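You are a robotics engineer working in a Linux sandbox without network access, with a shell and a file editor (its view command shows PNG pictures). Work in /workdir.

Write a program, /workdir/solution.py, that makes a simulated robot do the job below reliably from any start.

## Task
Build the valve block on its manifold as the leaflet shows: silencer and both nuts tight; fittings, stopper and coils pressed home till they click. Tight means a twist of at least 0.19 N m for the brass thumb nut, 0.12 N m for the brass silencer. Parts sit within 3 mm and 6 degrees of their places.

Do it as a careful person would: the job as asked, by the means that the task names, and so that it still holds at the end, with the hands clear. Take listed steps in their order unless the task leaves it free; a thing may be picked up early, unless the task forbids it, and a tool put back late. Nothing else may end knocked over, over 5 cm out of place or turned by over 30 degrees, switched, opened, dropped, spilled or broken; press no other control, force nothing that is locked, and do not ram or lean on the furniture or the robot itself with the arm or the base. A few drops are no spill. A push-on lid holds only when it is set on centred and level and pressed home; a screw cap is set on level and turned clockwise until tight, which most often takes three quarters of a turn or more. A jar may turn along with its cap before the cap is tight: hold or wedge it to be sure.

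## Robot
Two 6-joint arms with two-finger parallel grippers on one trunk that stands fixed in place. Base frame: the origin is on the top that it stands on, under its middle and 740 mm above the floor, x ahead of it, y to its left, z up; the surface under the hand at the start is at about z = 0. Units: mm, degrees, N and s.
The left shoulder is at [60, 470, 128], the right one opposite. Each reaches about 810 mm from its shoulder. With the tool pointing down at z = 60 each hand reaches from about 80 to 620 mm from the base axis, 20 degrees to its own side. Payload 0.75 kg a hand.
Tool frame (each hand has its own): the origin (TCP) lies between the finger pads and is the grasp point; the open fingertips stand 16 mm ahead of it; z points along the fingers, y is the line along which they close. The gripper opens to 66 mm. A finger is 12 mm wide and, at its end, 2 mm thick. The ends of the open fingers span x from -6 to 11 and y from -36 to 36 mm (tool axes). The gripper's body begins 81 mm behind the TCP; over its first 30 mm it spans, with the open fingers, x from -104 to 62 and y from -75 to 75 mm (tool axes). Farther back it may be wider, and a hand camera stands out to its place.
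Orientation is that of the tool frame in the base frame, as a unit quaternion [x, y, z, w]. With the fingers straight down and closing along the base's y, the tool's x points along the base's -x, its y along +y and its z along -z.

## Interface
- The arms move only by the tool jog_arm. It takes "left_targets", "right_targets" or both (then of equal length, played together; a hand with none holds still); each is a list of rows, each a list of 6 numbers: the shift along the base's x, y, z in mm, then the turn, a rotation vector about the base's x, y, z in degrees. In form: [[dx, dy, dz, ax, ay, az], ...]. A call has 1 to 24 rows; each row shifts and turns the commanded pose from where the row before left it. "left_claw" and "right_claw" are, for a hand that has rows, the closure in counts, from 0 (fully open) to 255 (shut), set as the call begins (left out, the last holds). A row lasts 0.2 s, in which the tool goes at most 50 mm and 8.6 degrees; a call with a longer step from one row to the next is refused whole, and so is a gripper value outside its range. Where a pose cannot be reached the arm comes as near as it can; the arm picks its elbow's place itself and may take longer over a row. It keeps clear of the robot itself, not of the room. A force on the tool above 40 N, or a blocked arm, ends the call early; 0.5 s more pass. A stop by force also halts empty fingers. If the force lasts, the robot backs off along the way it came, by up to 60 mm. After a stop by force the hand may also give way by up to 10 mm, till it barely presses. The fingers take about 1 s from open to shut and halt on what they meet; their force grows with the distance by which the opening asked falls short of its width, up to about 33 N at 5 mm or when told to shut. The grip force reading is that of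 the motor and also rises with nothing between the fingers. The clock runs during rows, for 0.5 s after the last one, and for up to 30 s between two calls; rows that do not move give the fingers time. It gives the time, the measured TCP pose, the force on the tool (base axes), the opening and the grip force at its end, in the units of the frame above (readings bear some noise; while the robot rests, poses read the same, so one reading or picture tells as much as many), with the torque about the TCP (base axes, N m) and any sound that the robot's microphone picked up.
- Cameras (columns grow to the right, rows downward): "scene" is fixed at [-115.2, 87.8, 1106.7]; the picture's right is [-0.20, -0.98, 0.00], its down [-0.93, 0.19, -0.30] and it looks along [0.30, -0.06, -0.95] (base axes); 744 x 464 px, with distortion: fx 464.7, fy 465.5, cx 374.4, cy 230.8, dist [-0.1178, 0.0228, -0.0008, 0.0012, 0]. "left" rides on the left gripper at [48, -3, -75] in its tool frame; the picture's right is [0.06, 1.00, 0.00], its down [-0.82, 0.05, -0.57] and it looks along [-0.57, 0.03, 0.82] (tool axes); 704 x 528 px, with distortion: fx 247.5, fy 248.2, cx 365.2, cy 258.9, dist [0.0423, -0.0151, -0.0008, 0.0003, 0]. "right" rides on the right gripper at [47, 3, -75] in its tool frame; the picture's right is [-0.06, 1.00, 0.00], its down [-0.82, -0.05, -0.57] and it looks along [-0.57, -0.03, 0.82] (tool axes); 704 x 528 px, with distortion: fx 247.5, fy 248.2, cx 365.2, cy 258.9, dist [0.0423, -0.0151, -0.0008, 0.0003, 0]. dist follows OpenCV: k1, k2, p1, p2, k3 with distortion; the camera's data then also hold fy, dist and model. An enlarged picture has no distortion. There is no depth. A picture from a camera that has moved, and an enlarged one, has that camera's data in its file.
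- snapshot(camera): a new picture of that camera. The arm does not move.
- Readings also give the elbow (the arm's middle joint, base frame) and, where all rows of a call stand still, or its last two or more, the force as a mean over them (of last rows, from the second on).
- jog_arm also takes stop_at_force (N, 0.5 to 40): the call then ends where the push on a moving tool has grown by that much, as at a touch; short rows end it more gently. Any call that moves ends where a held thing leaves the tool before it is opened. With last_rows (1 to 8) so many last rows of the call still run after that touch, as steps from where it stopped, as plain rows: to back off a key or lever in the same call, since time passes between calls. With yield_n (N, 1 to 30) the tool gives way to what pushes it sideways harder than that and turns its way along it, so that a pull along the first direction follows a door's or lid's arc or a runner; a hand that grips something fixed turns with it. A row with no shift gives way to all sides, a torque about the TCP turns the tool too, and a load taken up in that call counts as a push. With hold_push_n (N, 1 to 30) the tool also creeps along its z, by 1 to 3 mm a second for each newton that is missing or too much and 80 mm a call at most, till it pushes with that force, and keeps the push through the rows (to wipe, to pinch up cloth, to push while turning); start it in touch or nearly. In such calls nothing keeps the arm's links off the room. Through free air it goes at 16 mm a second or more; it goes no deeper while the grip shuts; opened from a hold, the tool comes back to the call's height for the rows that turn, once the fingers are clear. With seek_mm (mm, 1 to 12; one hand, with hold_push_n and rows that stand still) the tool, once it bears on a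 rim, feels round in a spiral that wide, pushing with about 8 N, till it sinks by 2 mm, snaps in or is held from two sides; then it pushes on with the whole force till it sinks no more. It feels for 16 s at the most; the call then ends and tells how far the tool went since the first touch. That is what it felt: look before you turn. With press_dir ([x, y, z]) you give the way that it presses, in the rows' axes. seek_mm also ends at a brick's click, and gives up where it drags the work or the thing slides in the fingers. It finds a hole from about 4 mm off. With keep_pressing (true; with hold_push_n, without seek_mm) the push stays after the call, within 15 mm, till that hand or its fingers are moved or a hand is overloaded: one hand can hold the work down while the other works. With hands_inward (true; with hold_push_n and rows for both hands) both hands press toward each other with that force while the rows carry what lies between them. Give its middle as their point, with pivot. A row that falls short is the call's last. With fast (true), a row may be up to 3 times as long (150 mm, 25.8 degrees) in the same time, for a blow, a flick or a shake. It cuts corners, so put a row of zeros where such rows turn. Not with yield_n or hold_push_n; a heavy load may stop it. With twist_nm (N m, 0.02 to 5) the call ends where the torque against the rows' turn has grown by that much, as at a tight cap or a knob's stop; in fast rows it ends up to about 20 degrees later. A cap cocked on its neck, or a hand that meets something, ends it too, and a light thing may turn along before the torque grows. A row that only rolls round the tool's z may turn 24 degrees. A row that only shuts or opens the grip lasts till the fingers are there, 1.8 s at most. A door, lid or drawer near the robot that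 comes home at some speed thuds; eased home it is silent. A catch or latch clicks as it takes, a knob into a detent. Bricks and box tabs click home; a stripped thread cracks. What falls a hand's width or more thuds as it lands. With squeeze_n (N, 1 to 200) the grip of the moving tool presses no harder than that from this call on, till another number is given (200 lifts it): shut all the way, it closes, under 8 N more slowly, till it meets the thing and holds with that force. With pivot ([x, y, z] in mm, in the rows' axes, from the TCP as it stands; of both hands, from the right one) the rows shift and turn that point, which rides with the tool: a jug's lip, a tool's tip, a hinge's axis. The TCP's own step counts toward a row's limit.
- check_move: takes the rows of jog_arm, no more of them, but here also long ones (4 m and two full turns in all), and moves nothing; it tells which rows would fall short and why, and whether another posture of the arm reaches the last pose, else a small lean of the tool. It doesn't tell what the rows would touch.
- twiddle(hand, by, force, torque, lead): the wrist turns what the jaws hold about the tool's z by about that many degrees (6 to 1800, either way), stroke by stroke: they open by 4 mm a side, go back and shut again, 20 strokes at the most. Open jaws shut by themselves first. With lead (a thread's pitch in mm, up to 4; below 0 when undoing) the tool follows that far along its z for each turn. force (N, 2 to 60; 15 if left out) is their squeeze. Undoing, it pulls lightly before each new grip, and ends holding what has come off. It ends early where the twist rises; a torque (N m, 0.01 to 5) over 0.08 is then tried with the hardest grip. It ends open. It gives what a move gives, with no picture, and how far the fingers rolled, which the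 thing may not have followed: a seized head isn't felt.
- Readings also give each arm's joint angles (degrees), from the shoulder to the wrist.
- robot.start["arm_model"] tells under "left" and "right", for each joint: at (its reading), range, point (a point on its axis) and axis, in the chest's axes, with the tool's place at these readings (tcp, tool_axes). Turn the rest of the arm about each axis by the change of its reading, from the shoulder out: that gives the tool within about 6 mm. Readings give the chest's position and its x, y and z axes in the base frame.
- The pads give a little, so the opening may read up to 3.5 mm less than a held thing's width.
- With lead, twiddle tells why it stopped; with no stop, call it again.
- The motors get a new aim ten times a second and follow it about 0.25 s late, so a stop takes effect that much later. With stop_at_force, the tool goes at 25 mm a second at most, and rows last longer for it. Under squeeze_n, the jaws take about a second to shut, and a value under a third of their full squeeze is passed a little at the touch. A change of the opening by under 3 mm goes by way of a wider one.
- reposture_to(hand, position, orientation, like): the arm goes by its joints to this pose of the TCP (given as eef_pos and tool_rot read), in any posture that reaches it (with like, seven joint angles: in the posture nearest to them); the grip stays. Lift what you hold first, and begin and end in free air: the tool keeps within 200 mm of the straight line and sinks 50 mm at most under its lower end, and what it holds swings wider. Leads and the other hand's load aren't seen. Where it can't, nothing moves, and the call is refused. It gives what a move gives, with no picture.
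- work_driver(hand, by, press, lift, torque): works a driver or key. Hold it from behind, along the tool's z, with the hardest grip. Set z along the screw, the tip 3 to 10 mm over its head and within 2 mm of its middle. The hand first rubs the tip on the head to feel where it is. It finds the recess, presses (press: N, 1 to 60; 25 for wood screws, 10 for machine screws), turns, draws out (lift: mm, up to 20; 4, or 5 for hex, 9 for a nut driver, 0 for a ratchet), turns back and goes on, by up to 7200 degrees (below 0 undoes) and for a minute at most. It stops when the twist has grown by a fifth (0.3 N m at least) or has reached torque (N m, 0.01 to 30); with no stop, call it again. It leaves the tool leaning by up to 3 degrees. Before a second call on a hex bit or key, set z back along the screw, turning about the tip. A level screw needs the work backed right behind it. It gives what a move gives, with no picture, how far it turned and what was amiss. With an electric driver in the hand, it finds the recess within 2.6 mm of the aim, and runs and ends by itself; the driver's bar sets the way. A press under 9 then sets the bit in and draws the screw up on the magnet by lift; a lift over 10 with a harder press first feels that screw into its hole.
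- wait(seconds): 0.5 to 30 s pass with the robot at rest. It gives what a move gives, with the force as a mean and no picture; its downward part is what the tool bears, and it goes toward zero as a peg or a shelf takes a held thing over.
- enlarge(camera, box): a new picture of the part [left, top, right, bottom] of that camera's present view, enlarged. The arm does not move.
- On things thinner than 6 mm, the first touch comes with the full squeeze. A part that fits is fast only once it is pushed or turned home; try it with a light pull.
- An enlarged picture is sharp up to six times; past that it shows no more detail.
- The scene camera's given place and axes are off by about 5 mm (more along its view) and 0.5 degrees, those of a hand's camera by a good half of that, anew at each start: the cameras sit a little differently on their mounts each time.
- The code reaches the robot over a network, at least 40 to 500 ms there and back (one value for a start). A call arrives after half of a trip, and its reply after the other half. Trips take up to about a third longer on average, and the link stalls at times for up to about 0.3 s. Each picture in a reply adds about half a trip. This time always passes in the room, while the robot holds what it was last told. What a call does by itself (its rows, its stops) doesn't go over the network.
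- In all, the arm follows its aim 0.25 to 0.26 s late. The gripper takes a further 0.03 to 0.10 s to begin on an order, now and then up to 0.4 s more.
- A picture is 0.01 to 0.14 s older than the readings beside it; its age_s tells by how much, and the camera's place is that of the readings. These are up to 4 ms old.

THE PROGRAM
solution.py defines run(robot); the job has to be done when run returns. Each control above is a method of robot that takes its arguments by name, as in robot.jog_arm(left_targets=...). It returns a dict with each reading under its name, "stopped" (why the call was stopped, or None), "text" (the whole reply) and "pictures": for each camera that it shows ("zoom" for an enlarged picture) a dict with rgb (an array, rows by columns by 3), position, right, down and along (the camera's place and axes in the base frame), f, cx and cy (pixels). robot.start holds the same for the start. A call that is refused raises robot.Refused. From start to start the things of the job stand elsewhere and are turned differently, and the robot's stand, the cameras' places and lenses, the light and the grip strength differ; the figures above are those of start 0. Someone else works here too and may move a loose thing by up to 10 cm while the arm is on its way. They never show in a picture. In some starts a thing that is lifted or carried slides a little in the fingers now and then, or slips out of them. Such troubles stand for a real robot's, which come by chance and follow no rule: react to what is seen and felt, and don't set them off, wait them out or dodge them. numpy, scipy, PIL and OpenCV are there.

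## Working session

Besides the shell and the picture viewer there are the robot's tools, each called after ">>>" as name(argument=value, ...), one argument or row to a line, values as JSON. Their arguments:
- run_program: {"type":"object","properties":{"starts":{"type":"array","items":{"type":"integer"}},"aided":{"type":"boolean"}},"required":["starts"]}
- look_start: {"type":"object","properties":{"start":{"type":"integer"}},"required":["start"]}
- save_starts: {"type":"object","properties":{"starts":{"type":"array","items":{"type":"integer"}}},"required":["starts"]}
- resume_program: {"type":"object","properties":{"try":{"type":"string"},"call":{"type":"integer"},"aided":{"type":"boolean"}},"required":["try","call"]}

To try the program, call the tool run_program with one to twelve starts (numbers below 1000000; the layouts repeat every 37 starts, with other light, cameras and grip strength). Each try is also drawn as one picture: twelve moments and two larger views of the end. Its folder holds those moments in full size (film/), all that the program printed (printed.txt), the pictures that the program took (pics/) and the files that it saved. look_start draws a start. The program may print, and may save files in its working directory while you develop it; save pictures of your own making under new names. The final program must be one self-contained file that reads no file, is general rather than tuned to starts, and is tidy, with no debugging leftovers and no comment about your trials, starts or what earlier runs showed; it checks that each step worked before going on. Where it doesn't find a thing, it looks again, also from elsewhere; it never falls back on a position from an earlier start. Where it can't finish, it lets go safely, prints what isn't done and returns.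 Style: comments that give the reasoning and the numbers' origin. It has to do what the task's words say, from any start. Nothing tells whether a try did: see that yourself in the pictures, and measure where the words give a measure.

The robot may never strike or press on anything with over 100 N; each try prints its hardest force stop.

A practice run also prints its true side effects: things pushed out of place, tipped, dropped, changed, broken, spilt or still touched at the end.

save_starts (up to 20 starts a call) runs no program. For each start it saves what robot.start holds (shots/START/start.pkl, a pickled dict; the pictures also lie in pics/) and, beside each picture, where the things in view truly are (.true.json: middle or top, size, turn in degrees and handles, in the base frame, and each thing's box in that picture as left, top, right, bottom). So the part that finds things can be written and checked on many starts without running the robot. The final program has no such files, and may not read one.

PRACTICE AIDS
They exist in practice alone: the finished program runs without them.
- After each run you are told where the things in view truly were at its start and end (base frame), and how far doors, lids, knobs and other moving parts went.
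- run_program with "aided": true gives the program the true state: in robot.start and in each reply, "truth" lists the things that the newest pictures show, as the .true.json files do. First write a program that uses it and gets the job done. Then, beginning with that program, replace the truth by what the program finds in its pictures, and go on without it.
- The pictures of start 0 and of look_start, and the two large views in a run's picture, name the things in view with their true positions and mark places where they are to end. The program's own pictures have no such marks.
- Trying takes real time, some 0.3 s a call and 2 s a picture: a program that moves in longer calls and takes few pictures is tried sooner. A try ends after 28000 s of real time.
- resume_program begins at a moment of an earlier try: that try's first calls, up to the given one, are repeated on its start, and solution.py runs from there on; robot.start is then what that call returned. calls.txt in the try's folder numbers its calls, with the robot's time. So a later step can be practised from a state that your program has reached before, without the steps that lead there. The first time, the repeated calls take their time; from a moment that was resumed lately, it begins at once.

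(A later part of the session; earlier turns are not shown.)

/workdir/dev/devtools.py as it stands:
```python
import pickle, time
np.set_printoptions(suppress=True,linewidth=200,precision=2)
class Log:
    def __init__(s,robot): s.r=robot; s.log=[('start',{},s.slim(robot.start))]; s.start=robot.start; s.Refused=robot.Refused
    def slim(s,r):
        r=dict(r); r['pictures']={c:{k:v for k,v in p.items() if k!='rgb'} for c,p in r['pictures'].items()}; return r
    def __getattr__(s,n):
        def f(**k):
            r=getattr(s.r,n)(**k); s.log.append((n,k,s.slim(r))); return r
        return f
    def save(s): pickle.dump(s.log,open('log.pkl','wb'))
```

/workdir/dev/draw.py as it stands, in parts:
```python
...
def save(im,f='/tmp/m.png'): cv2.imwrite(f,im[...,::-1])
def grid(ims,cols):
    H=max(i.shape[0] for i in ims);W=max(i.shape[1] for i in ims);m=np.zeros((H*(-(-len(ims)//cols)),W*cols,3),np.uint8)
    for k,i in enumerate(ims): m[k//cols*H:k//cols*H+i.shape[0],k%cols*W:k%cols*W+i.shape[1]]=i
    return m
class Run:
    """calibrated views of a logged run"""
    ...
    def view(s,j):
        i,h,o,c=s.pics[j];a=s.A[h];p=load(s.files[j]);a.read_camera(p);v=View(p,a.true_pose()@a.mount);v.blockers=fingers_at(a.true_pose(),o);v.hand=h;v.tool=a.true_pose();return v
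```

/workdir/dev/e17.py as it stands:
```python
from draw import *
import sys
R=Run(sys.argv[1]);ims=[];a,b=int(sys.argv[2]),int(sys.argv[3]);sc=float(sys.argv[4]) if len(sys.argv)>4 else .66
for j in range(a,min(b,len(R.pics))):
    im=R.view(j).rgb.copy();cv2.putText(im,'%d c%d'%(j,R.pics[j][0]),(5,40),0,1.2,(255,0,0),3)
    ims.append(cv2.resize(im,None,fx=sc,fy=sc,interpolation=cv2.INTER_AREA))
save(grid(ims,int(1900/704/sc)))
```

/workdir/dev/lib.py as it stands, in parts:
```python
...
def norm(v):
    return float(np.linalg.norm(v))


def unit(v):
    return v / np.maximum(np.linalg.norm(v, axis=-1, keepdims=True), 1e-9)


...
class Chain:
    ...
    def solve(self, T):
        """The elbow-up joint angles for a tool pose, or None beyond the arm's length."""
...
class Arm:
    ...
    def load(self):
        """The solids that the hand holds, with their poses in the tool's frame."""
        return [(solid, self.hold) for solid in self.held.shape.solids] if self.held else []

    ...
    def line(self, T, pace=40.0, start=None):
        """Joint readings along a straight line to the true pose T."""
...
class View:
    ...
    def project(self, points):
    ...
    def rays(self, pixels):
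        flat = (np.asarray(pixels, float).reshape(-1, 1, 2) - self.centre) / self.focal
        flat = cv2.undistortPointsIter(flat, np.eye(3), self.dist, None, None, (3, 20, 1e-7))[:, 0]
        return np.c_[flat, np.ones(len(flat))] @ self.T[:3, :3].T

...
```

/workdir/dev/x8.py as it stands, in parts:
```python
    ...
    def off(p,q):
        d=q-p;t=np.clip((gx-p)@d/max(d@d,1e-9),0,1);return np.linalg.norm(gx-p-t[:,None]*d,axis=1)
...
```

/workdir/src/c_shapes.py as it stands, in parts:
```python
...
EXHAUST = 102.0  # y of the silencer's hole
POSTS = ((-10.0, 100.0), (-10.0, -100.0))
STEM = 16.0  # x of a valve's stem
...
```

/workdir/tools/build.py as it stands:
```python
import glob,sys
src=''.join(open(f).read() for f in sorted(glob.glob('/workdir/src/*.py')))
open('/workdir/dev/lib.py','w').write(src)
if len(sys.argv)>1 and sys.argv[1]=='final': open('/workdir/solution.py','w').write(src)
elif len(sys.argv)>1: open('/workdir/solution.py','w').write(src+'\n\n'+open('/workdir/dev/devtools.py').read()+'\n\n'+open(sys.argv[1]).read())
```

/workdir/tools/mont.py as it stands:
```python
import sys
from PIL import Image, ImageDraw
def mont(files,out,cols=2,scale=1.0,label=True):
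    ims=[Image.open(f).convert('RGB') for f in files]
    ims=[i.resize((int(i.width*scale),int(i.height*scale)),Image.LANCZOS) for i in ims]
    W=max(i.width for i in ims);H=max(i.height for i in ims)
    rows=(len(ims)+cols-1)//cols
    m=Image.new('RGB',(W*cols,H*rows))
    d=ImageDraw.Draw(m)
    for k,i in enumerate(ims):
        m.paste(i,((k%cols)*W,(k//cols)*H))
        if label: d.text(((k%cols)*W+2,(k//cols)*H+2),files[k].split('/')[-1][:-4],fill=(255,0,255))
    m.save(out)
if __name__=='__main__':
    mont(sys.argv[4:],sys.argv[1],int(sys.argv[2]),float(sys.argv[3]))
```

>>> run_program(
  starts=[0,37,74,111],
  aided=true,
)

```text
start 0: the program ran to its end; ended at 258 s after 182 calls; force stops 0; side effects: none; picture: runs/015_start0/film.png
truly, at the start (base frame, mm): orange seal plate middle [342.0, 321.0, 4.0], turned -27.0 degrees; orange seal plate middle [527.0, 399.0, 4.0], turned -33.0 degrees; orange seal plate middle [172.0, 171.0, 4.0], turned 77.0 degrees; orange seal plate middle [246.0, 300.0, 4.0], turned -36.0 degrees; blue valve middle [124.0, 231.0, 23.0], turned 111.0 degrees; green valve middle [265.0, 405.0, 23.0], turned -155.0 degrees; yellow valve middle [424.0, 358.0, 23.0], turned 132.0 degrees; white blanking block middle [329.0, 397.0, 14.0], turned -141.0 degrees; clamping strap middle [466.0, 98.0, 5.0], turned 66.0 degrees; black coil middle [190.0, -341.0, 13.0], turned 45.0 degrees; black coil middle [477.0, -221.0, 13.0], turned -146.0 degrees; black coil middle [369.0, -125.0, 13.0], turned -56.0 degrees; brass thumb nut middle [386.0, -319.0, 9.0], turned -30.0 degrees; brass thumb nut middle [236.0, 92.0, 9.0], turned -50.0 degrees; blue air fitting middle [363.0, -221.0, 16.0], turned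 -173.0 degrees; blue air fitting middle [452.0, -160.0, 16.0], turned -175.0 degrees
truly, at the end (base frame, mm): orange seal plate middle [342.0, 321.0, 4.0], turned -27.0 degrees; orange seal plate middle [527.0, 399.0, 4.0], turned -33.0 degrees; orange seal plate middle [172.0, 171.0, 4.0], turned 77.0 degrees; orange seal plate middle [246.0, 300.0, 4.0], turned -36.0 degrees; blue valve middle [124.0, 231.0, 23.0], turned 111.0 degrees; green valve middle [265.0, 405.0, 23.0], turned -155.0 degrees; yellow valve middle [424.0, 358.0, 23.0], turned 132.0 degrees; white blanking block middle [329.0, 397.0, 14.0], turned -141.0 degrees; clamping strap middle [466.0, 98.0, 5.0], turned 66.0 degrees; black coil middle [190.0, -341.0, 13.0], turned 45.0 degrees; black coil middle [477.0, -221.0, 13.0], turned -146.0 degrees; black coil middle [369.0, -125.0, 13.0], turned -56.0 degrees; brass thumb nut middle [386.0, -319.0, 9.0], turned -30.0 degrees; brass thumb nut middle [236.0, 92.0, 9.0], turned -50.0 degrees; blue air fitting middle [363.0, -221.0, 16.0], turned -173.0 degrees; blue air fitting middle [452.0, -160.0, 16.0], turned -175.0 degrees
0.] END [ 0.5  -0.99  3.32 -0.52  0.03 -0.12] []
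  press 8 [ 0.56 -1.1   3.31 -0.66 -0.06 -0.04] [-3.1 -5.2  3.6] 22.6 []
  press 8 [ 0.46 -1.09  3.31 -0.67 -0.06 -0.04] [ 4.4 11.9  7.7] 22.6 []
  press 8 [ 0.5  -1.03  3.29 -0.64 -0.07 -0.04] [ 4.9 11.8  7.7] 22.6 []
  press 8 [ 0.5  -1.03  3.29 -0.64 -0.07 -0.04] [ 4.2 10.1  7.4] 22.6 []
  press 8 [ 0.5  -1.03  3.29 -0.64 -0.07 -0.04] [ 3.7 10.8  7.8] 22.6 []
  press 8 [ 0.5  -1.03  3.29 -0.64 -0.07 -0.04] [ 4.8 10.9  7.2] 22.6 []
relax [ 0.51 -1.02  3.29 -0.7  -0.14 -0.02] [ -4.9 -13.3  -3.8]
seated 0.77 [-0.23  0.47  3.91  0.1   0.25 -0.  ] t 103.2
0 (22.8, 32.7) -0.04/-0.11 back -0.29/0.06 [ 0.39 -0.05  1.93] 0.74 [-0.37  0.38  4.24] 5.0s
1 (22.7, 32.5) 0.01/-0.10 back -0.53/0.14 [ 0.07 -0.    1.44] 5.1s
2 (22.8, 32.6) 0.11/-0.09 back -0.51/0.18 [0.08 0.08 1.62] 5.1s
3 (22.8, 33.0) 0.38/-0.13 back -0.50/0.10 [ 0.43 -0.32  1.68] 0.68 [-0.49  0.27  3.67] 5.4s
4 (22.7, 32.9) -0.01/-0.09 back -0.20/0.07 [0.1  0.31 1.66] 5.1s
5 (22.5, 33.0) 0.20/-0.09 back -0.54/0.12 [ 0.14 -0.01  1.82] 5.1s
6 (22.5, 32.2) 0.11/-0.10 back -0.41/0.10 [-0.29  0.26  1.85] 0.76 [-0.47  0.29  3.08] 5.2s
7 (22.7, 32.9) 0.08/-0.07 back -0.49/0.08 [-0.12  0.4   1.56] 5.2s
8 (22.5, 32.6) 0.39/-0.16 back -0.90/0.10 [-0.29  0.53  1.62] 5.0s
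9 (22.5, 32.9) 0.38/-0.13 back -0.50/0.10 [-0.57  0.4   1.63] 0.70 [-0.59  0.3   2.54] 5.0s
10 (23.1, 33.0) -0.01/-0.09 back -0.51/0.12 [-0.07  0.29  1.61] 5.3s
11 (22.6, 33.4) -0.01/-0.12 back -0.28/0.12 [0.   0.03 1.35] 5.1s
12 (22.7, 33.1) 0.57/-0.15 back -0.30/0.10 [-0.26  0.22  1.6 ] 0.69 [-0.5   0.3   1.85] 5.0s
13 (22.7, 33.1) 0.27/-0.12 back -0.60/0.12 [0.12 0.28 1.13] 5.2s
14 (22.4, 32.7) 0.10/-0.10 back -0.48/0.10 [0.11 0.05 1.52] 5.0s
15 (22.5, 33.3) 0.09/-0.08 back -0.40/0.09 [-0.03  0.36  1.23] 0.77 [-0.46  0.25  1.25] 5.1s
16 (22.8, 33.2) 0.00/-0.06 back -0.54/0.18 [0.06 0.29 1.04] 5.3s
17 (22.6, 32.9) 0.29/-0.15 back -0.28/0.07 [ 1.51 -0.56 -1.09] 5.1s
18 (22.7, 32.9) 0.27/-0.18 back -0.39/0.10 [ 1.22 -0.54 -1.17] 0.74 [-0.51  0.34  0.7 ] 5.2s
19 (22.4, 32.9) 0.99/-0.44 back -0.31/0.11 [ 0.2   0.12 -1.35] 5.4s
20 (22.5, 33.0) 1.01/-0.47 back -0.61/0.19 [ 0.7  -0.33 -1.07] 5.2s
fine
0.59/-0.27 0.59/-0.29 0.40/-0.30 0.71/-0.29 0.50/-0.36 0.71/-0.40 0.80/-0.42 0.48/-0.25 0.86/-0.35 0.79/-0.37 0.99/-0.43 0.31/-0.29 0.69/-0.28 0.62/-0.26
0.72/-0.37 0.93/-0.45 0.36/-0.31 0.76/-0.36
0.27/-0.23 -0.23/-0.01 -0.49/0.16
('0.76', array([0.09, 0.28, 0.64]))
('0.69', array([-0.24,  0.1 ,  0.17]))

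start 37: the program ran to its end; ended at 381 s after 250 calls; force stops 0; side effects: none; picture: runs/015_start37/film.png
truly, at the start (base frame, mm): orange seal plate middle [342.0, 321.0, 4.0], turned -27.0 degrees; orange seal plate middle [527.0, 399.0, 4.0], turned -33.0 degrees; orange seal plate middle [172.0, 171.0, 4.0], turned 77.0 degrees; orange seal plate middle [246.0, 301.0, 4.0], turned -36.0 degrees; blue valve middle [124.0, 231.0, 23.0], turned 111.0 degrees; green valve middle [265.0, 405.0, 23.0], turned -155.0 degrees; yellow valve middle [424.0, 358.0, 23.0], turned 132.0 degrees; white blanking block middle [329.0, 397.0, 14.0], turned -141.0 degrees; clamping strap middle [466.0, 98.0, 5.0], turned 66.0 degrees; black coil middle [190.0, -341.0, 13.0], turned 45.0 degrees; black coil middle [477.0, -221.0, 13.0], turned -146.0 degrees; black coil middle [369.0, -124.0, 13.0], turned -56.0 degrees; brass thumb nut middle [386.0, -319.0, 9.0], turned -30.0 degrees; brass thumb nut middle [236.0, 92.0, 9.0], turned -50.0 degrees; blue air fitting middle [363.0, -221.0, 16.0], turned -173.0 degrees; blue air fitting middle [452.0, -159.0, 16.0], turned -175.0 degrees
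truly, at the end (base frame, mm): orange seal plate middle [342.0, 321.0, 4.0], turned -27.0 degrees; orange seal plate middle [527.0, 399.0, 4.0], turned -33.0 degrees; orange seal plate middle [172.0, 171.0, 4.0], turned 77.0 degrees; orange seal plate middle [246.0, 301.0, 4.0], turned -36.0 degrees; blue valve middle [124.0, 231.0, 23.0], turned 111.0 degrees; green valve middle [265.0, 405.0, 23.0], turned -155.0 degrees; yellow valve middle [424.0, 358.0, 23.0], turned 132.0 degrees; white blanking block middle [329.0, 397.0, 14.0], turned -141.0 degrees; clamping strap middle [466.0, 98.0, 5.0], turned 66.0 degrees; black coil middle [190.0, -341.0, 13.0], turned 45.0 degrees; black coil middle [477.0, -221.0, 13.0], turned -146.0 degrees; black coil middle [369.0, -124.0, 13.0], turned -56.0 degrees; brass thumb nut middle [386.0, -319.0, 9.0], turned -30.0 degrees; brass thumb nut middle [236.0, 92.0, 9.0], turned -50.0 degrees; blue air fitting middle [363.0, -221.0, 16.0], turned -173.0 degrees; blue air fitting middle [452.0, -159.0, 16.0], turned -175.0 degrees
] 5.8s
7 (23.0, 8.0) 0.33/-0.20 back -0.57/0.08 [ 1.23 -1.12  2.28] 6.0s
8 (23.2, 7.9) 0.16/-0.09 back -0.36/0.04 [ 0.4  -0.65  2.59] 5.8s
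9 (23.2, 8.0) -0.12/-0.12 back -0.36/0.04 [ 0.95 -1.03  2.48] 0.70 [-0.43  0.48  2.4 ] 5.5s
10 (23.2, 8.4) 0.15/-0.06 back -0.58/0.07 [ 1.17 -0.94  2.41] 6.3s
11 (23.3, 8.4) 0.06/-0.09 back -0.65/0.11 [ 0.58 -0.74  2.5 ] 5.7s
12 (23.1, 7.9) 0.17/-0.10 back -1.07/0.12 [ 0.84 -1.17  2.21] 0.75 [-0.25  0.35  1.78] 6.2s
13 (23.3, 8.0) -0.24/-0.10 back -0.67/0.09 [ 0.18 -0.49  2.4 ] 6.2s
14 (23.0, 7.8) -0.15/-0.12 back -0.64/0.12 [ 0.72 -0.86  2.13] 5.7s
15 (23.2, 8.0) -0.04/-0.12 back -0.63/0.06 [ 0.85 -1.08  2.2 ] 0.67 [-0.52  0.33  1.33] 6.1s
16 (22.9, 9.0) -0.02/-0.13 back -0.53/0.04 [ 0.67 -0.83  2.2 ] 6.0s
17 (23.4, 7.5) 0.18/-0.17 back -0.32/0.08 [ 0.22 -0.81 -0.47] 5.8s
18 (22.9, 8.8) 0.45/-0.19 back -0.48/0.10 [ 0.72 -0.87 -0.52] 0.69 [-0.37  0.65  0.65] 5.7s
19 (23.3, 7.6) -0.02/-0.14 back -1.13/0.12 [ 1.41 -1.22 -0.15] 6.0s
20 (22.9, 8.6) 0.53/-0.28 back -0.47/0.10 [ 1.53 -1.16 -0.12] 5.8s
21 (23.4, 7.8) 0.46/-0.28 back -0.42/0.06 [ 1.46 -1.29 -0.19] 0.73 [-0.39  0.67  0.52] 5.7s
22 (23.1, 7.7) 0.08/-0.22 back -1.15/0.15 [ 1.1  -1.2  -0.11] 6.8s
23 (23.1, 8.1) -0.22/-0.04 back -0.23/0.04 [ 0.32 -0.79 -0.31] 6.5s
24 (23.6, 8.5) 0.46/-0.24 back -1.15/0.14 [ 1.   -0.92 -0.3 ] 0.71 [-0.34  0.55  0.62] 5.8s
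25 (23.2, 8.8) -0.13/-0.18 back -1.07/0.15 [ 0.71 -0.89 -0.6 ] 6.0s
26 (23.2, 8.0) 0.06/-0.14 back -0.44/0.11 [ 1.06 -1.14 -0.21] 6.2s
27 (23.3, 8.1) 0.26/-0.12 back -0.41/-0.01 [ 0.77 -1.03  0.17] 0.72 [-0.39  0.64  0.47] 6.0s
28 (23.4, 8.9) 0.33/-0.18 back -0.67/0.06 [ 1.7  -1.6   0.26] 6.0s
29 (23.4, 7.9) -0.18/-0.17 back -0.55/0.07 [ 1.82 -1.39  0.48] 6.2s
30 (22.8, 8.6) -0.15/-0.14 back -0.85/0.06 [ 1.14 -1.12  0.1 ] 0.67 [-0.52  0.33  0.65] 6.5s
31 (23.3, 8.1) 0.26/-0.12 back -0.21/0.06 [ 0.81 -0.95 -0.73] 6.7s
32 (23.2, 8.3) 0.27/-0.10 back -0.26/0.10 [ 0.56 -0.88 -0.6 ] 6.2s
33 (23.5, 7.7) -0.12/-0.14 back -0.77/0.09 [ 1.19 -1.05 -0.41] 0.71 [-0.49  0.32  0.57] 6.1s
34 (23.3, 8.5) 0.07/-0.13 back -1.04/0.14 [ 1.68 -1.5  -0.42] 6.0s
35 (23.4, 8.2) -0.13/0.03 back -1.02/0.13 [ 1.49 -1.29 -0.39] 6.7s
fine
0.25/-0.30 0.54/-0.33 0.34/-0.30 0.86/-0.37 0.32/-0.23 0.24/-0.22 0.17/-0.28 0.34/-0.27 0.06/-0.34 0.46/-0.40 0.14/-0.42 0.76/-0.48 0.02/-0.38 0.55/-0.32
0.06/-0.30 0.87/-0.44 0.34/-0.37 0.77/-0.33
0.28/-0.31 -0.33/-0.24 -0.85/-0.03
('0.67', array([-0.27,  0.49,  0.63]))
('0.64', array([-0.04,  0.2 ,  0.23]))

start 74: the program ran to its end; ended at 315 s after 178 calls; force stops 0; side effects: none; picture: runs/015_start74/film.png
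truly, at the start (base frame, mm): orange seal plate middle [342.0, 321.0, 4.0], turned -27.0 degrees; orange seal plate middle [527.0, 399.0, 4.0], turned -33.0 degrees; orange seal plate middle [172.0, 171.0, 4.0], turned 77.0 degrees; orange seal plate middle [246.0, 301.0, 4.0], turned -36.0 degrees; blue valve middle [124.0, 231.0, 23.0], turned 111.0 degrees; green valve middle [265.0, 405.0, 23.0], turned -155.0 degrees; yellow valve middle [424.0, 358.0, 23.0], turned 132.0 degrees; white blanking block middle [329.0, 397.0, 14.0], turned -141.0 degrees; clamping strap middle [466.0, 98.0, 5.0], turned 66.0 degrees; black coil middle [190.0, -341.0, 13.0], turned 45.0 degrees; black coil middle [477.0, -221.0, 13.0], turned -146.0 degrees; black coil middle [369.0, -124.0, 13.0], turned -56.0 degrees; brass thumb nut middle [386.0, -319.0, 9.0], turned -30.0 degrees; brass thumb nut middle [236.0, 92.0, 9.0], turned -50.0 degrees; blue air fitting middle [363.0, -221.0, 16.0], turned -173.0 degrees; blue air fitting middle [452.0, -159.0, 16.0], turned -175.0 degrees
truly, at the end (base frame, mm): orange seal plate middle [342.0, 321.0, 4.0], turned -27.0 degrees; orange seal plate middle [172.0, 171.0, 4.0], turned 77.0 degrees; orange seal plate middle [246.0, 301.0, 4.0], turned -36.0 degrees; blue valve middle [124.0, 231.0, 23.0], turned 111.0 degrees; green valve middle [265.0, 405.0, 23.0], turned -155.0 degrees; yellow valve middle [424.0, 358.0, 23.0], turned 132.0 degrees; white blanking block middle [329.0, 397.0, 14.0], turned -141.0 degrees; clamping strap middle [349.0, 80.0, 67.0], turned 90.0 degrees; black coil middle [190.0, -341.0, 13.0], turned 45.0 degrees; black coil middle [477.0, -221.0, 13.0], turned -146.0 degrees; black coil middle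 [369.0, -124.0, 13.0], turned -56.0 degrees; brass thumb nut middle [386.0, -319.0, 9.0], turned -30.0 degrees; brass thumb nut middle [349.0, 180.0, 81.0], turned -64.0 degrees; blue air fitting middle [363.0, -221.0, 16.0], turned -173.0 degrees; blue air fitting middle [452.0, -159.0, 16.0], turned -175.0 degrees; blue air fitting middle [432.0, -206.0, 16.0], turned -110.0 degrees
58 -0.96  6.33  0.06  2.32  0.74] [ 0.4 -1.2  0.1] 17.6 []
  press 8 [-1.58 -1.14  1.56 -0.04  2.25  0.75] [ 0.8 -2.   0.5] 17.6 []
  press 8 [-1.25 -1.28 -0.5  -0.14  2.15  0.73] [ 1.2 -1.1  6.4] 17.6 []
relax [-1.34 -1.38 -0.51 -0.15  2.16  0.72] [-0.8  0.9 -3. ]
seated 0.96 [ 1.41  0.   -0.44 -0.21  0.05  0.05] t 127.1
== thumb nut left lean 0 w 26 call 64
in hand 0.88 [-0.75  2.14 -0.22 -0.27  0.13  0.03] 24.4
manifold 0.74 [-0.29  0.4   0.12 -0.15 -0.07  0.1 ]
T0 hover [ 0.51  0.59 16.97] drop [ 2.04  0.5  14.77] push [ 2.04  0.5  14.77  0.53 -0.32 -0.22] t 146
    (-1.4 -0.2|0.8 0.6 14.6) (-1.3 -0.8|0.7 0.6 14.6) (-0.4 -0.4|-1.7 -0.4 11.8) (0.8 -0.4|-1.5 -0.3 6.6) leash 5.0 [-0.15 -0.59] END [-1.47 -0.26  6.6   0.12  1.27  0.42] []
  press 8 [-1.44 -0.21  6.59  0.19  1.21  0.42] [-1.8  2.2  6. ] 24.4 []
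  press 8 [-1.44 -0.2   6.59  0.24  1.16  0.38] [-1.9  2.3  5.5] 24.4 []
  press 8 [-1.48 -0.18  6.62  0.28  1.18  0.43] [-1.8  2.8  6. ] 24.4 []
  press 8 [-1.46 -0.19  6.58  0.29  1.19  0.43] [-1.4  0.9  6.5] 24.4 []
  press 8 [-1.46 -0.19  6.58  0.29  1.19  0.43] [-1.3  0.7  6.3] 24.4 []
  press 8 [-1.46 -0.19  6.48  0.3   1.2   0.43] [-1.4  0.6  6.4] 24.4 []
relax [-1.46 -0.19  6.58  0.29  1.19  0.43] [-0.7 -0.6  0.5]
seated 0.82 [-1.22 -1.64  6.65  0.4   0.2  -0.  ] t 164.5
0 (24.9, 30.8) 0.65/-0.14 0.93/-0.13 0.54/-0.12 0.44/-0.12 back -0.35/0.07 [-2.63 -0.72  5.45] 0.86 [-2.93 -0.46  5.71] 14.0s
1 (24.3, 31.0) 0.84/-0.17 1.05/-0.15 0.74/-0.12 0.66/-0.17 back -0.07/0.14 [-3.61 -0.28  5.7 ] 0.82 [-2.55 -0.58  5.09] 14.8s
2 (24.9, 31.3) 0.88/-0.13 1.03/-0.17 1.13/-0.16 1.00/-0.22 back -0.44/0.13 [-3.67 -0.25  5.2 ] 0.80 [-2.72 -0.54  4.09] 14.8s
3 (24.9, 30.8) 1.04/-0.17 1.37/-0.19 0.75/-0.07 0.66/-0.13 back -0.24/0.11 [-2.61 -0.57  2.02] 0.84 [-2.67 -0.6   3.15] 14.1s
4 (24.6, 30.9) 0.93/-0.16 1.12/-0.16 1.25/-0.16 0.74/-0.15 back -0.03/0.15 [-3.17 -0.47  1.22] 0.85 [-2.64 -0.58  2.35] 14.5s
5 (25.1, 30.9) 1.28/-0.17 1.52/-0.20 1.05/-0.17 0.74/-0.10 back -0.03/0.13 [-3.43 -0.41  0.92] 0.76 [-2.99 -0.51  1.4 ] 14.4s
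6 (24.5, 30.8) 1.21/-0.12 1.25/-0.17 0.95/-0.10 1.76/-0.53 back -0.26/0.13 [ 4.27 -3.23 -0.22] 0.82 [-2.78 -0.26  0.83] 14.0s
fine
1.25/-0.34 1.46/-0.24 1.12/-0.31 1.15/-0.22 1.37/-0.23 1.52/-0.23 0.95/-0.20 0.85/-0.13 0.93/-0.20 0.79/-0.23 1.44/-0.33 1.47/-0.38 1.37/-0.34 1.28/-0.42
1.42/-0.38 1.03/-0.28 0.93/-0.17 1.54/-0.48
0.85/-0.28 0.42/0.06 -0.06/0.04
('0.84', array([-2.74, -0.16,  0.5 ]))
('0.81', array([-2.76, -0.23,  0.63]))

start 111: the program ran to its end; ended at 329 s after 187 calls; force stops 0; side effects: none; picture: runs/015_start111/film.png
truly, at the start (base frame, mm): orange seal plate middle [342.0, 321.0, 4.0], turned -27.0 degrees; orange seal plate middle [527.0, 399.0, 4.0], turned -33.0 degrees; orange seal plate middle [172.0, 171.0, 4.0], turned 77.0 degrees; orange seal plate middle [246.0, 301.0, 4.0], turned -36.0 degrees; blue valve middle [124.0, 231.0, 23.0], turned 111.0 degrees; green valve middle [265.0, 405.0, 23.0], turned -155.0 degrees; yellow valve middle [424.0, 358.0, 23.0], turned 132.0 degrees; white blanking block middle [329.0, 397.0, 14.0], turned -141.0 degrees; clamping strap middle [466.0, 98.0, 5.0], turned 66.0 degrees; black coil middle [190.0, -341.0, 13.0], turned 45.0 degrees; black coil middle [477.0, -221.0, 13.0], turned -146.0 degrees; black coil middle [369.0, -124.0, 13.0], turned -56.0 degrees; brass thumb nut middle [386.0, -319.0, 9.0], turned -30.0 degrees; brass thumb nut middle [236.0, 92.0, 9.0], turned -50.0 degrees; blue air fitting middle [363.0, -221.0, 16.0], turned -173.0 degrees; blue air fitting middle [452.0, -159.0, 16.0], turned -175.0 degrees
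truly, at the end (base frame, mm): orange seal plate middle [342.0, 321.0, 4.0], turned -27.0 degrees; orange seal plate middle [527.0, 399.0, 4.0], turned -33.0 degrees; orange seal plate middle [172.0, 171.0, 4.0], turned 77.0 degrees; orange seal plate middle [246.0, 301.0, 4.0], turned -36.0 degrees; blue valve middle [124.0, 231.0, 23.0], turned 111.0 degrees; green valve middle [265.0, 405.0, 23.0], turned -155.0 degrees; yellow valve middle [424.0, 358.0, 23.0], turned 132.0 degrees; white blanking block middle [329.0, 397.0, 14.0], turned -141.0 degrees; clamping strap middle [358.0, 81.0, 57.0], turned 95.0 degrees; black coil middle [190.0, -341.0, 13.0], turned 45.0 degrees; black coil middle [477.0, -221.0, 13.0], turned -146.0 degrees; black coil middle [369.0, -124.0, 13.0], turned -56.0 degrees; brass thumb nut middle [386.0, -319.0, 9.0], turned -30.0 degrees; brass thumb nut middle [349.0, 180.0, 83.0], turned 121.0 degrees; blue air fitting middle [363.0, -221.0, 16.0], turned -173.0 degrees; blue air fitting middle [452.0, -159.0, 16.0], turned -175.0 degrees
.0 []
relax [-0.08 -0.75 15.35 -0.41  4.21  1.4 ] [-7.   9.6 -6.4]
seated 0.84 [-1.67 -0.08 11.07  1.51 -0.12  1.35] t 128.6
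== thumb nut left lean 0 w 26 call 69
in hand 0.96 [-0.13  1.11 -0.09  0.74  0.17 -0.02] 24.3
manifold 0.68 [-0.23  0.1   0.5  -0.29 -0.1   0.05]
T0 hover [ 0.21  0.71 16.26] drop [ 0.43  0.78 14.22] push [ 0.43  0.78 14.22  0.07 -0.   -0.11] t 147
    (-0.2 -0.6|0.5 0.7 14.2) (-0.3 -0.5|0.3 0.6 14.2) (-0.5 -0.6|0.1 0.4 14.1) (-0.5 -1.0|0.1 0.2 14.2) (-0.5 -1.2|-0.0 -0.0 14.2) (-1.3 -0.9|-3.4 -0.8 12.9) (0.1 -0.8|-2.2 -0.5 9.9) (1.3 -0.5|-3.4 -0.9 6.4) leash 6.0 [ 1.53 -1.44] END [-3.4  -0.94  6.4  -2.73  2.98  0.79] []
  press 8 [-3.43 -0.91  6.42 -2.7   3.01  0.79] [-5.   3.2  4.4] 24.4 []
  press 8 [-3.43 -0.91  6.42 -2.7   3.01  0.79] [-0.7  0.3  5.4] 24.4 []
  press 8 [-3.43 -0.91  6.42 -2.7   3.01  0.79] [-1.2  0.5  7. ] 24.4 []
  press 8 [-3.43 -0.91  6.42 -2.7   3.01  0.79] [-1.6  0.1  5. ] 24.4 []
  press 8 [-3.43 -0.91  6.42 -2.7   3.01  0.79] [-1.1  0.7  5.6] 24.4 []
  press 8 [-3.41 -0.88  6.42 -2.67  2.97  0.77] [-2.1  1.   6.8] 24.4 []
relax [-3.41 -0.88  6.42 -2.67  2.97  0.77] [-1.2  1.3 -2.7]
seated 0.73 [ 0.26 -1.96  6.63  0.13  0.43 -0.  ] t 170.1
0 (24.8, 9.2) 0.55/-0.17 0.37/-0.16 -0.05/-0.11 0.13/-0.15 back -0.64/0.08 [-2.55  0.14  8.5 ] 0.75 [-2.74 -0.32  5.75] 13.9s
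1 (25.6, 8.1) 0.84/-0.15 0.55/-0.06 0.05/-0.13 0.35/-0.13 back -0.44/0.08 [-5.43  1.41  7.7 ] 0.75 [-2.71 -0.24  4.73] 14.3s
2 (25.5, 9.0) 0.72/-0.15 0.54/-0.12 0.12/-0.08 0.27/-0.14 back -0.56/0.13 [-4.53  0.98  8.43] 0.75 [-2.69 -0.4   3.98] 14.3s
3 (25.3, 8.6) 0.74/-0.15 0.64/-0.10 0.37/-0.08 0.13/-0.11 back -0.23/0.06 [-2.86  0.21  0.95] 0.73 [-2.74 -0.41  2.71] 14.5s
4 (25.4, 9.0) 1.04/-0.19 0.78/-0.10 0.43/-0.13 0.26/-0.12 back -0.33/0.16 [-3.73  0.78  1.6 ] 0.78 [-2.68 -0.29  2.12] 14.8s
5 (25.2, 9.1) 0.87/-0.21 0.73/-0.12 1.24/0.05['stopped in row 6 (left hand): the held thing left the tool; the commanded pose is now the measured one'] 2.44/-0.17 back 0.92/0.25 [16.64 10.87  1.15] 0.68 [-3.15 -0.51  1.93] 14.7s
6 (26.4, 8.7) 0.14/-0.29 0.31/-0.12 1.41/-0.14 1.70/-0.05 back 0.52/0.10 [12.28 17.05 -1.99] 0.72 [-2.92 -0.41  2.23] 19.3s
fine
1.52/-0.14 1.44/-0.11 1.21/-0.07 1.12/-0.07 1.01/-0.14 1.00/-0.06 1.08/-0.08 1.19/-0.09 1.14/-0.11 0.82/-0.14 1.19/-0.15 1.03/-0.11 0.82/-0.18 0.92/-0.16
0.79/0.01 0.99/-0.15 1.10/-0.20 1.21/-0.44
0.71/-0.35 0.30/-0.17 0.12/-0.12
('0.61', array([-2.73, -0.03,  2.38]))
('0.81', array([-3.02,  0.1 ,  1.8 ]))
```

```bash
cd /workdir
sed -i 's/^POSTS = ((-10.0, 100.0), (-10.0, -100.0))/POSTS = ((-12.0, 100.0), (-12.0, -100.0))/' src/c_shapes.py && python3 tools/build.py && ls shots/0 shots/0/pics && python3 - <<'E'
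import json,glob,collections
c=collections.defaultdict(collections.Counter)
for s in range(37):
    seen={}
    for f in glob.glob(f'/workdir/shots/{s}/pics/*.true.json'):
        t=json.load(open(f))
        if s==0 and 'scene' in f: print(str(t)[:700])
        for o in (t if isinstance(t,list) else t.get('things',t.get('truth'))):
            seen[(o['name'],tuple(o['centre']))]=o
    for (n,p),o in seen.items(): c[n][round(p[2])]+=1
for n in c: print(n,dict(c[n]))
E
python3 tools/mont.py /tmp/m.png 4 0.62 $(for s in 1 2 3 4 5 6 7 8 9 10 11 12; do ls shots/$s/pics/*scene.png; done)
```

```text
shots/0:
pics
start.pkl

shots/0/pics:
000_left.json
000_left.png
000_left.true.json
000_right.json
000_right.png
000_right.true.json
000_scene.json
000_scene.png
000_scene.true.json
{'time_s': 0.0, 'things': [{'name': 'orange seal plate', 'centre': [342.0, 321.0, 4.0], 'size': [22.0, 56.0, 8.0], 'yaw': -27.0, 'tilt': 0, 'foot_top_z': [0.0, 8.0], 'box': [239, 205, 262, 220]}, {'name': 'orange seal plate', 'centre': [527.0, 399.0, 4.0], 'size': [22.0, 56.0, 8.0], 'yaw': -33.0, 'tilt': 0, 'foot_top_z': [0.0, 8.0], 'box': [202, 147, 225, 163]}, {'name': 'orange seal plate', 'centre': [172.0, 171.0, 4.0], 'size': [22.0, 56.0, 8.0], 'yaw': 77.0, 'tilt': 0, 'foot_top_z': [0.0, 8.0], 'box': [314, 254, 324, 276]}, {'name': 'orange seal plate', 'centre': [246.0, 300.0, 4.0], 'size': [22.0, 56.0, 8.0], 'yaw': -36.0, 'tilt': 0, 'foot_top_z': [0.0, 8.0], 'box': [251, 238, 275, 255]}
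orange seal plate {4: 146}
blue valve {23: 37}
green valve {23: 37}
yellow valve {23: 37}
white blanking block {14: 37}
clamping strap {5: 37}
black coil {13: 109}
brass thumb nut {9: 72}
blue air fitting {16: 78, 22: 1, 8: 1}
```

View /tmp/m.png

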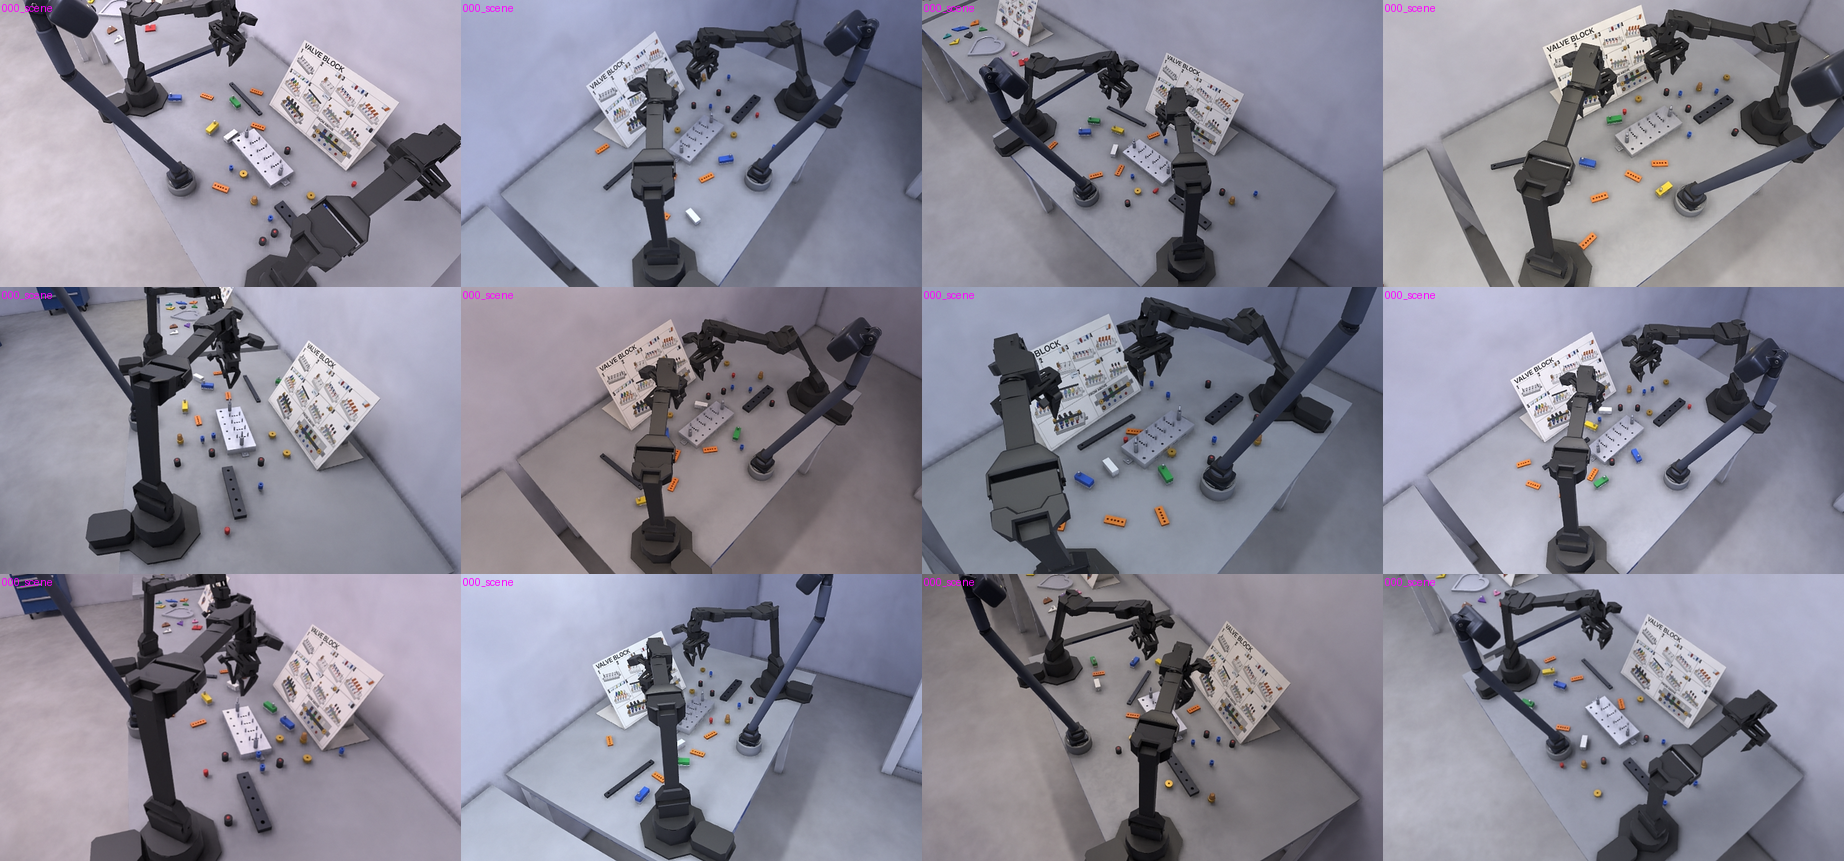

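```bash
cd /workdir/dev && python3 e17.py 008_start0 0 40 .335
```

```text
(no output)
```

View /tmp/m.png

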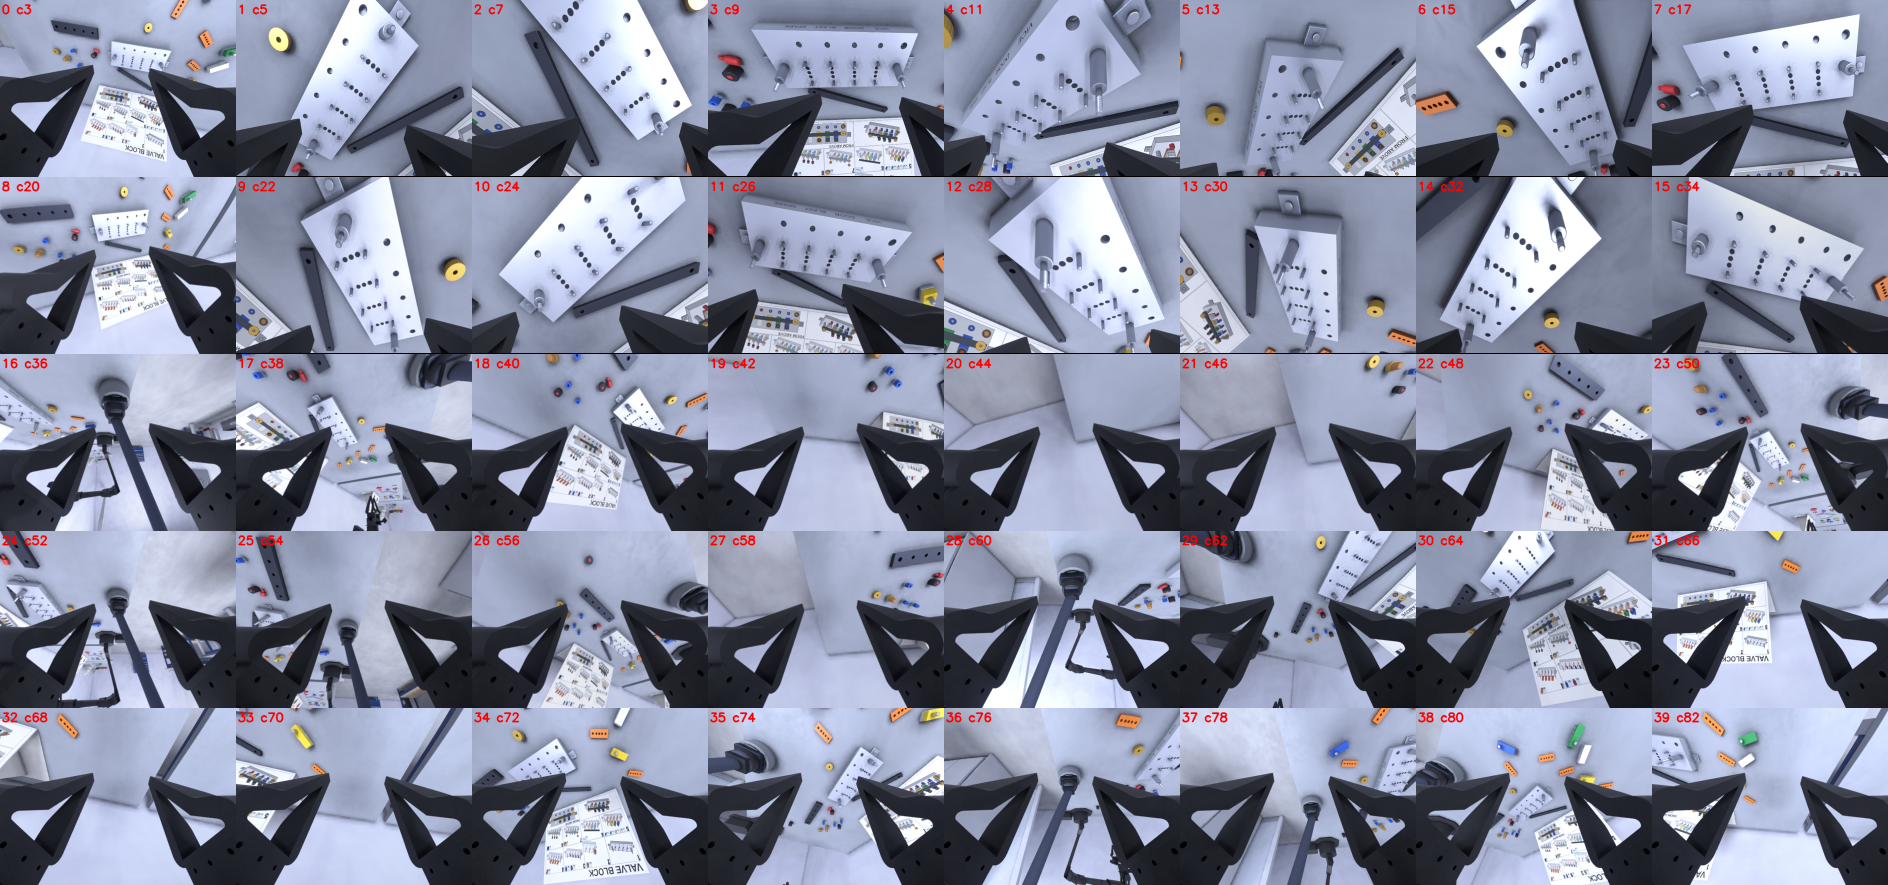

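```bash
cd /workdir/dev && cat > e19.py <<'E'
from draw import *
import sys
R=Run(sys.argv[1]);ims=[]
for j in map(int,sys.argv[2:]):
    im=R.view(j).rgb.copy()
    for x in range(0,704,50):
        cv2.line(im,(x,0),(x,8),(255,0,0));cv2.putText(im,str(x),(x,20),0,.35,(255,0,0))
    ims.append(im)
save(grid(ims,2))
E
python3 e19.py 008_start0 0 8 18 34
```

```text
(no output)
```

View /tmp/m.png

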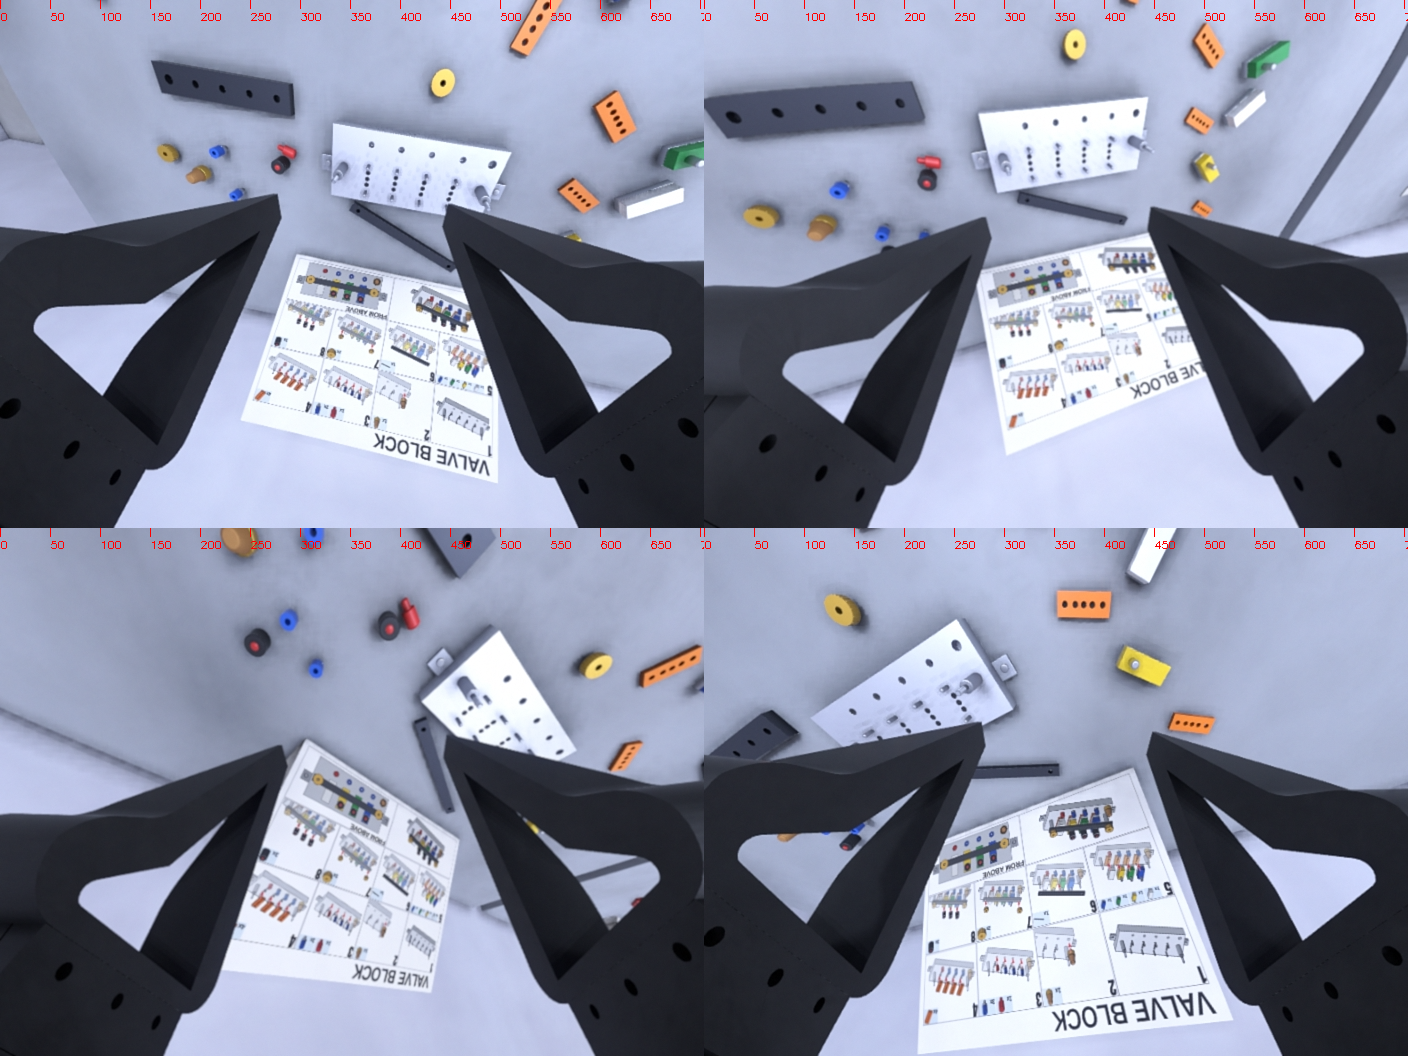

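```bash
cd /workdir/dev && cat > e20.py <<'E'
from draw import *
R=Run('008_start0');V={j:R.view(j) for j in (0,8,18,34)}
def tri(obs):
    A=np.zeros((3,3));b=np.zeros(3)
    for j,p in obs.items():
        d=unit(V[j].rays([p])[0]);P=np.eye(3)-np.outer(d,d);A+=P;b+=P@V[j].T[:3,3]
    x=np.linalg.solve(A,b);return x,[round(norm(V[j].project(x)-p),1) for j,p in obs.items()]
C={}
for n,o in dict(br={0:(297,254),18:(307,212)},bl={18:(459,310),34:(430,241)},tr={0:(241,420),8:(303,455),34:(214,526)},tl={0:(498,483),18:(432,465),34:(529,492)}).items():
    C[n],e=tri(o);print(n,C[n],e)
print(R.M[:3,3],norm(C['tl']-C['tr']),norm(C['tl']-C['bl']),norm(C['tr']-C['br']))
for n,o in dict(a={0:(152,61),8:(0,97)},b={0:(292,84),8:(207,82)},c={0:(293,116),8:(220,120)},h1={0:(168,79),8:(29,117)},h5={0:(277,99),8:(196,103)}).items(): print(n,*tri(o))
E
python3 e20.py; python3 e19.py 008_start0 32 16 17 23
```

```text
br [ 551.13 -111.33    9.64] [0.1, 0.1]
bl [560.45 306.13   5.59] [1.0, 1.5]
tr [ 703.31 -115.24  266.28] [0.3, 0.7, 0.5]
tl [706.74 303.   267.33] [0.6, 0.9, 1.6]
[361.5   79.74  25.  ] 418.2574739298791 299.868800330394 298.38777383068305
a [ 259.12 -268.74   35.41] [1.4, 2.0]
b [ 262.73 -100.8     4.3 ] [0.2, 0.3]
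c [ 299.95 -102.02    5.35] [0.0, 0.0]
h1 [ 278.8  -267.29   20.46] [0.5, 0.8]
h5 [ 279.96 -117.5    18.06] [0.6, 0.7]
```

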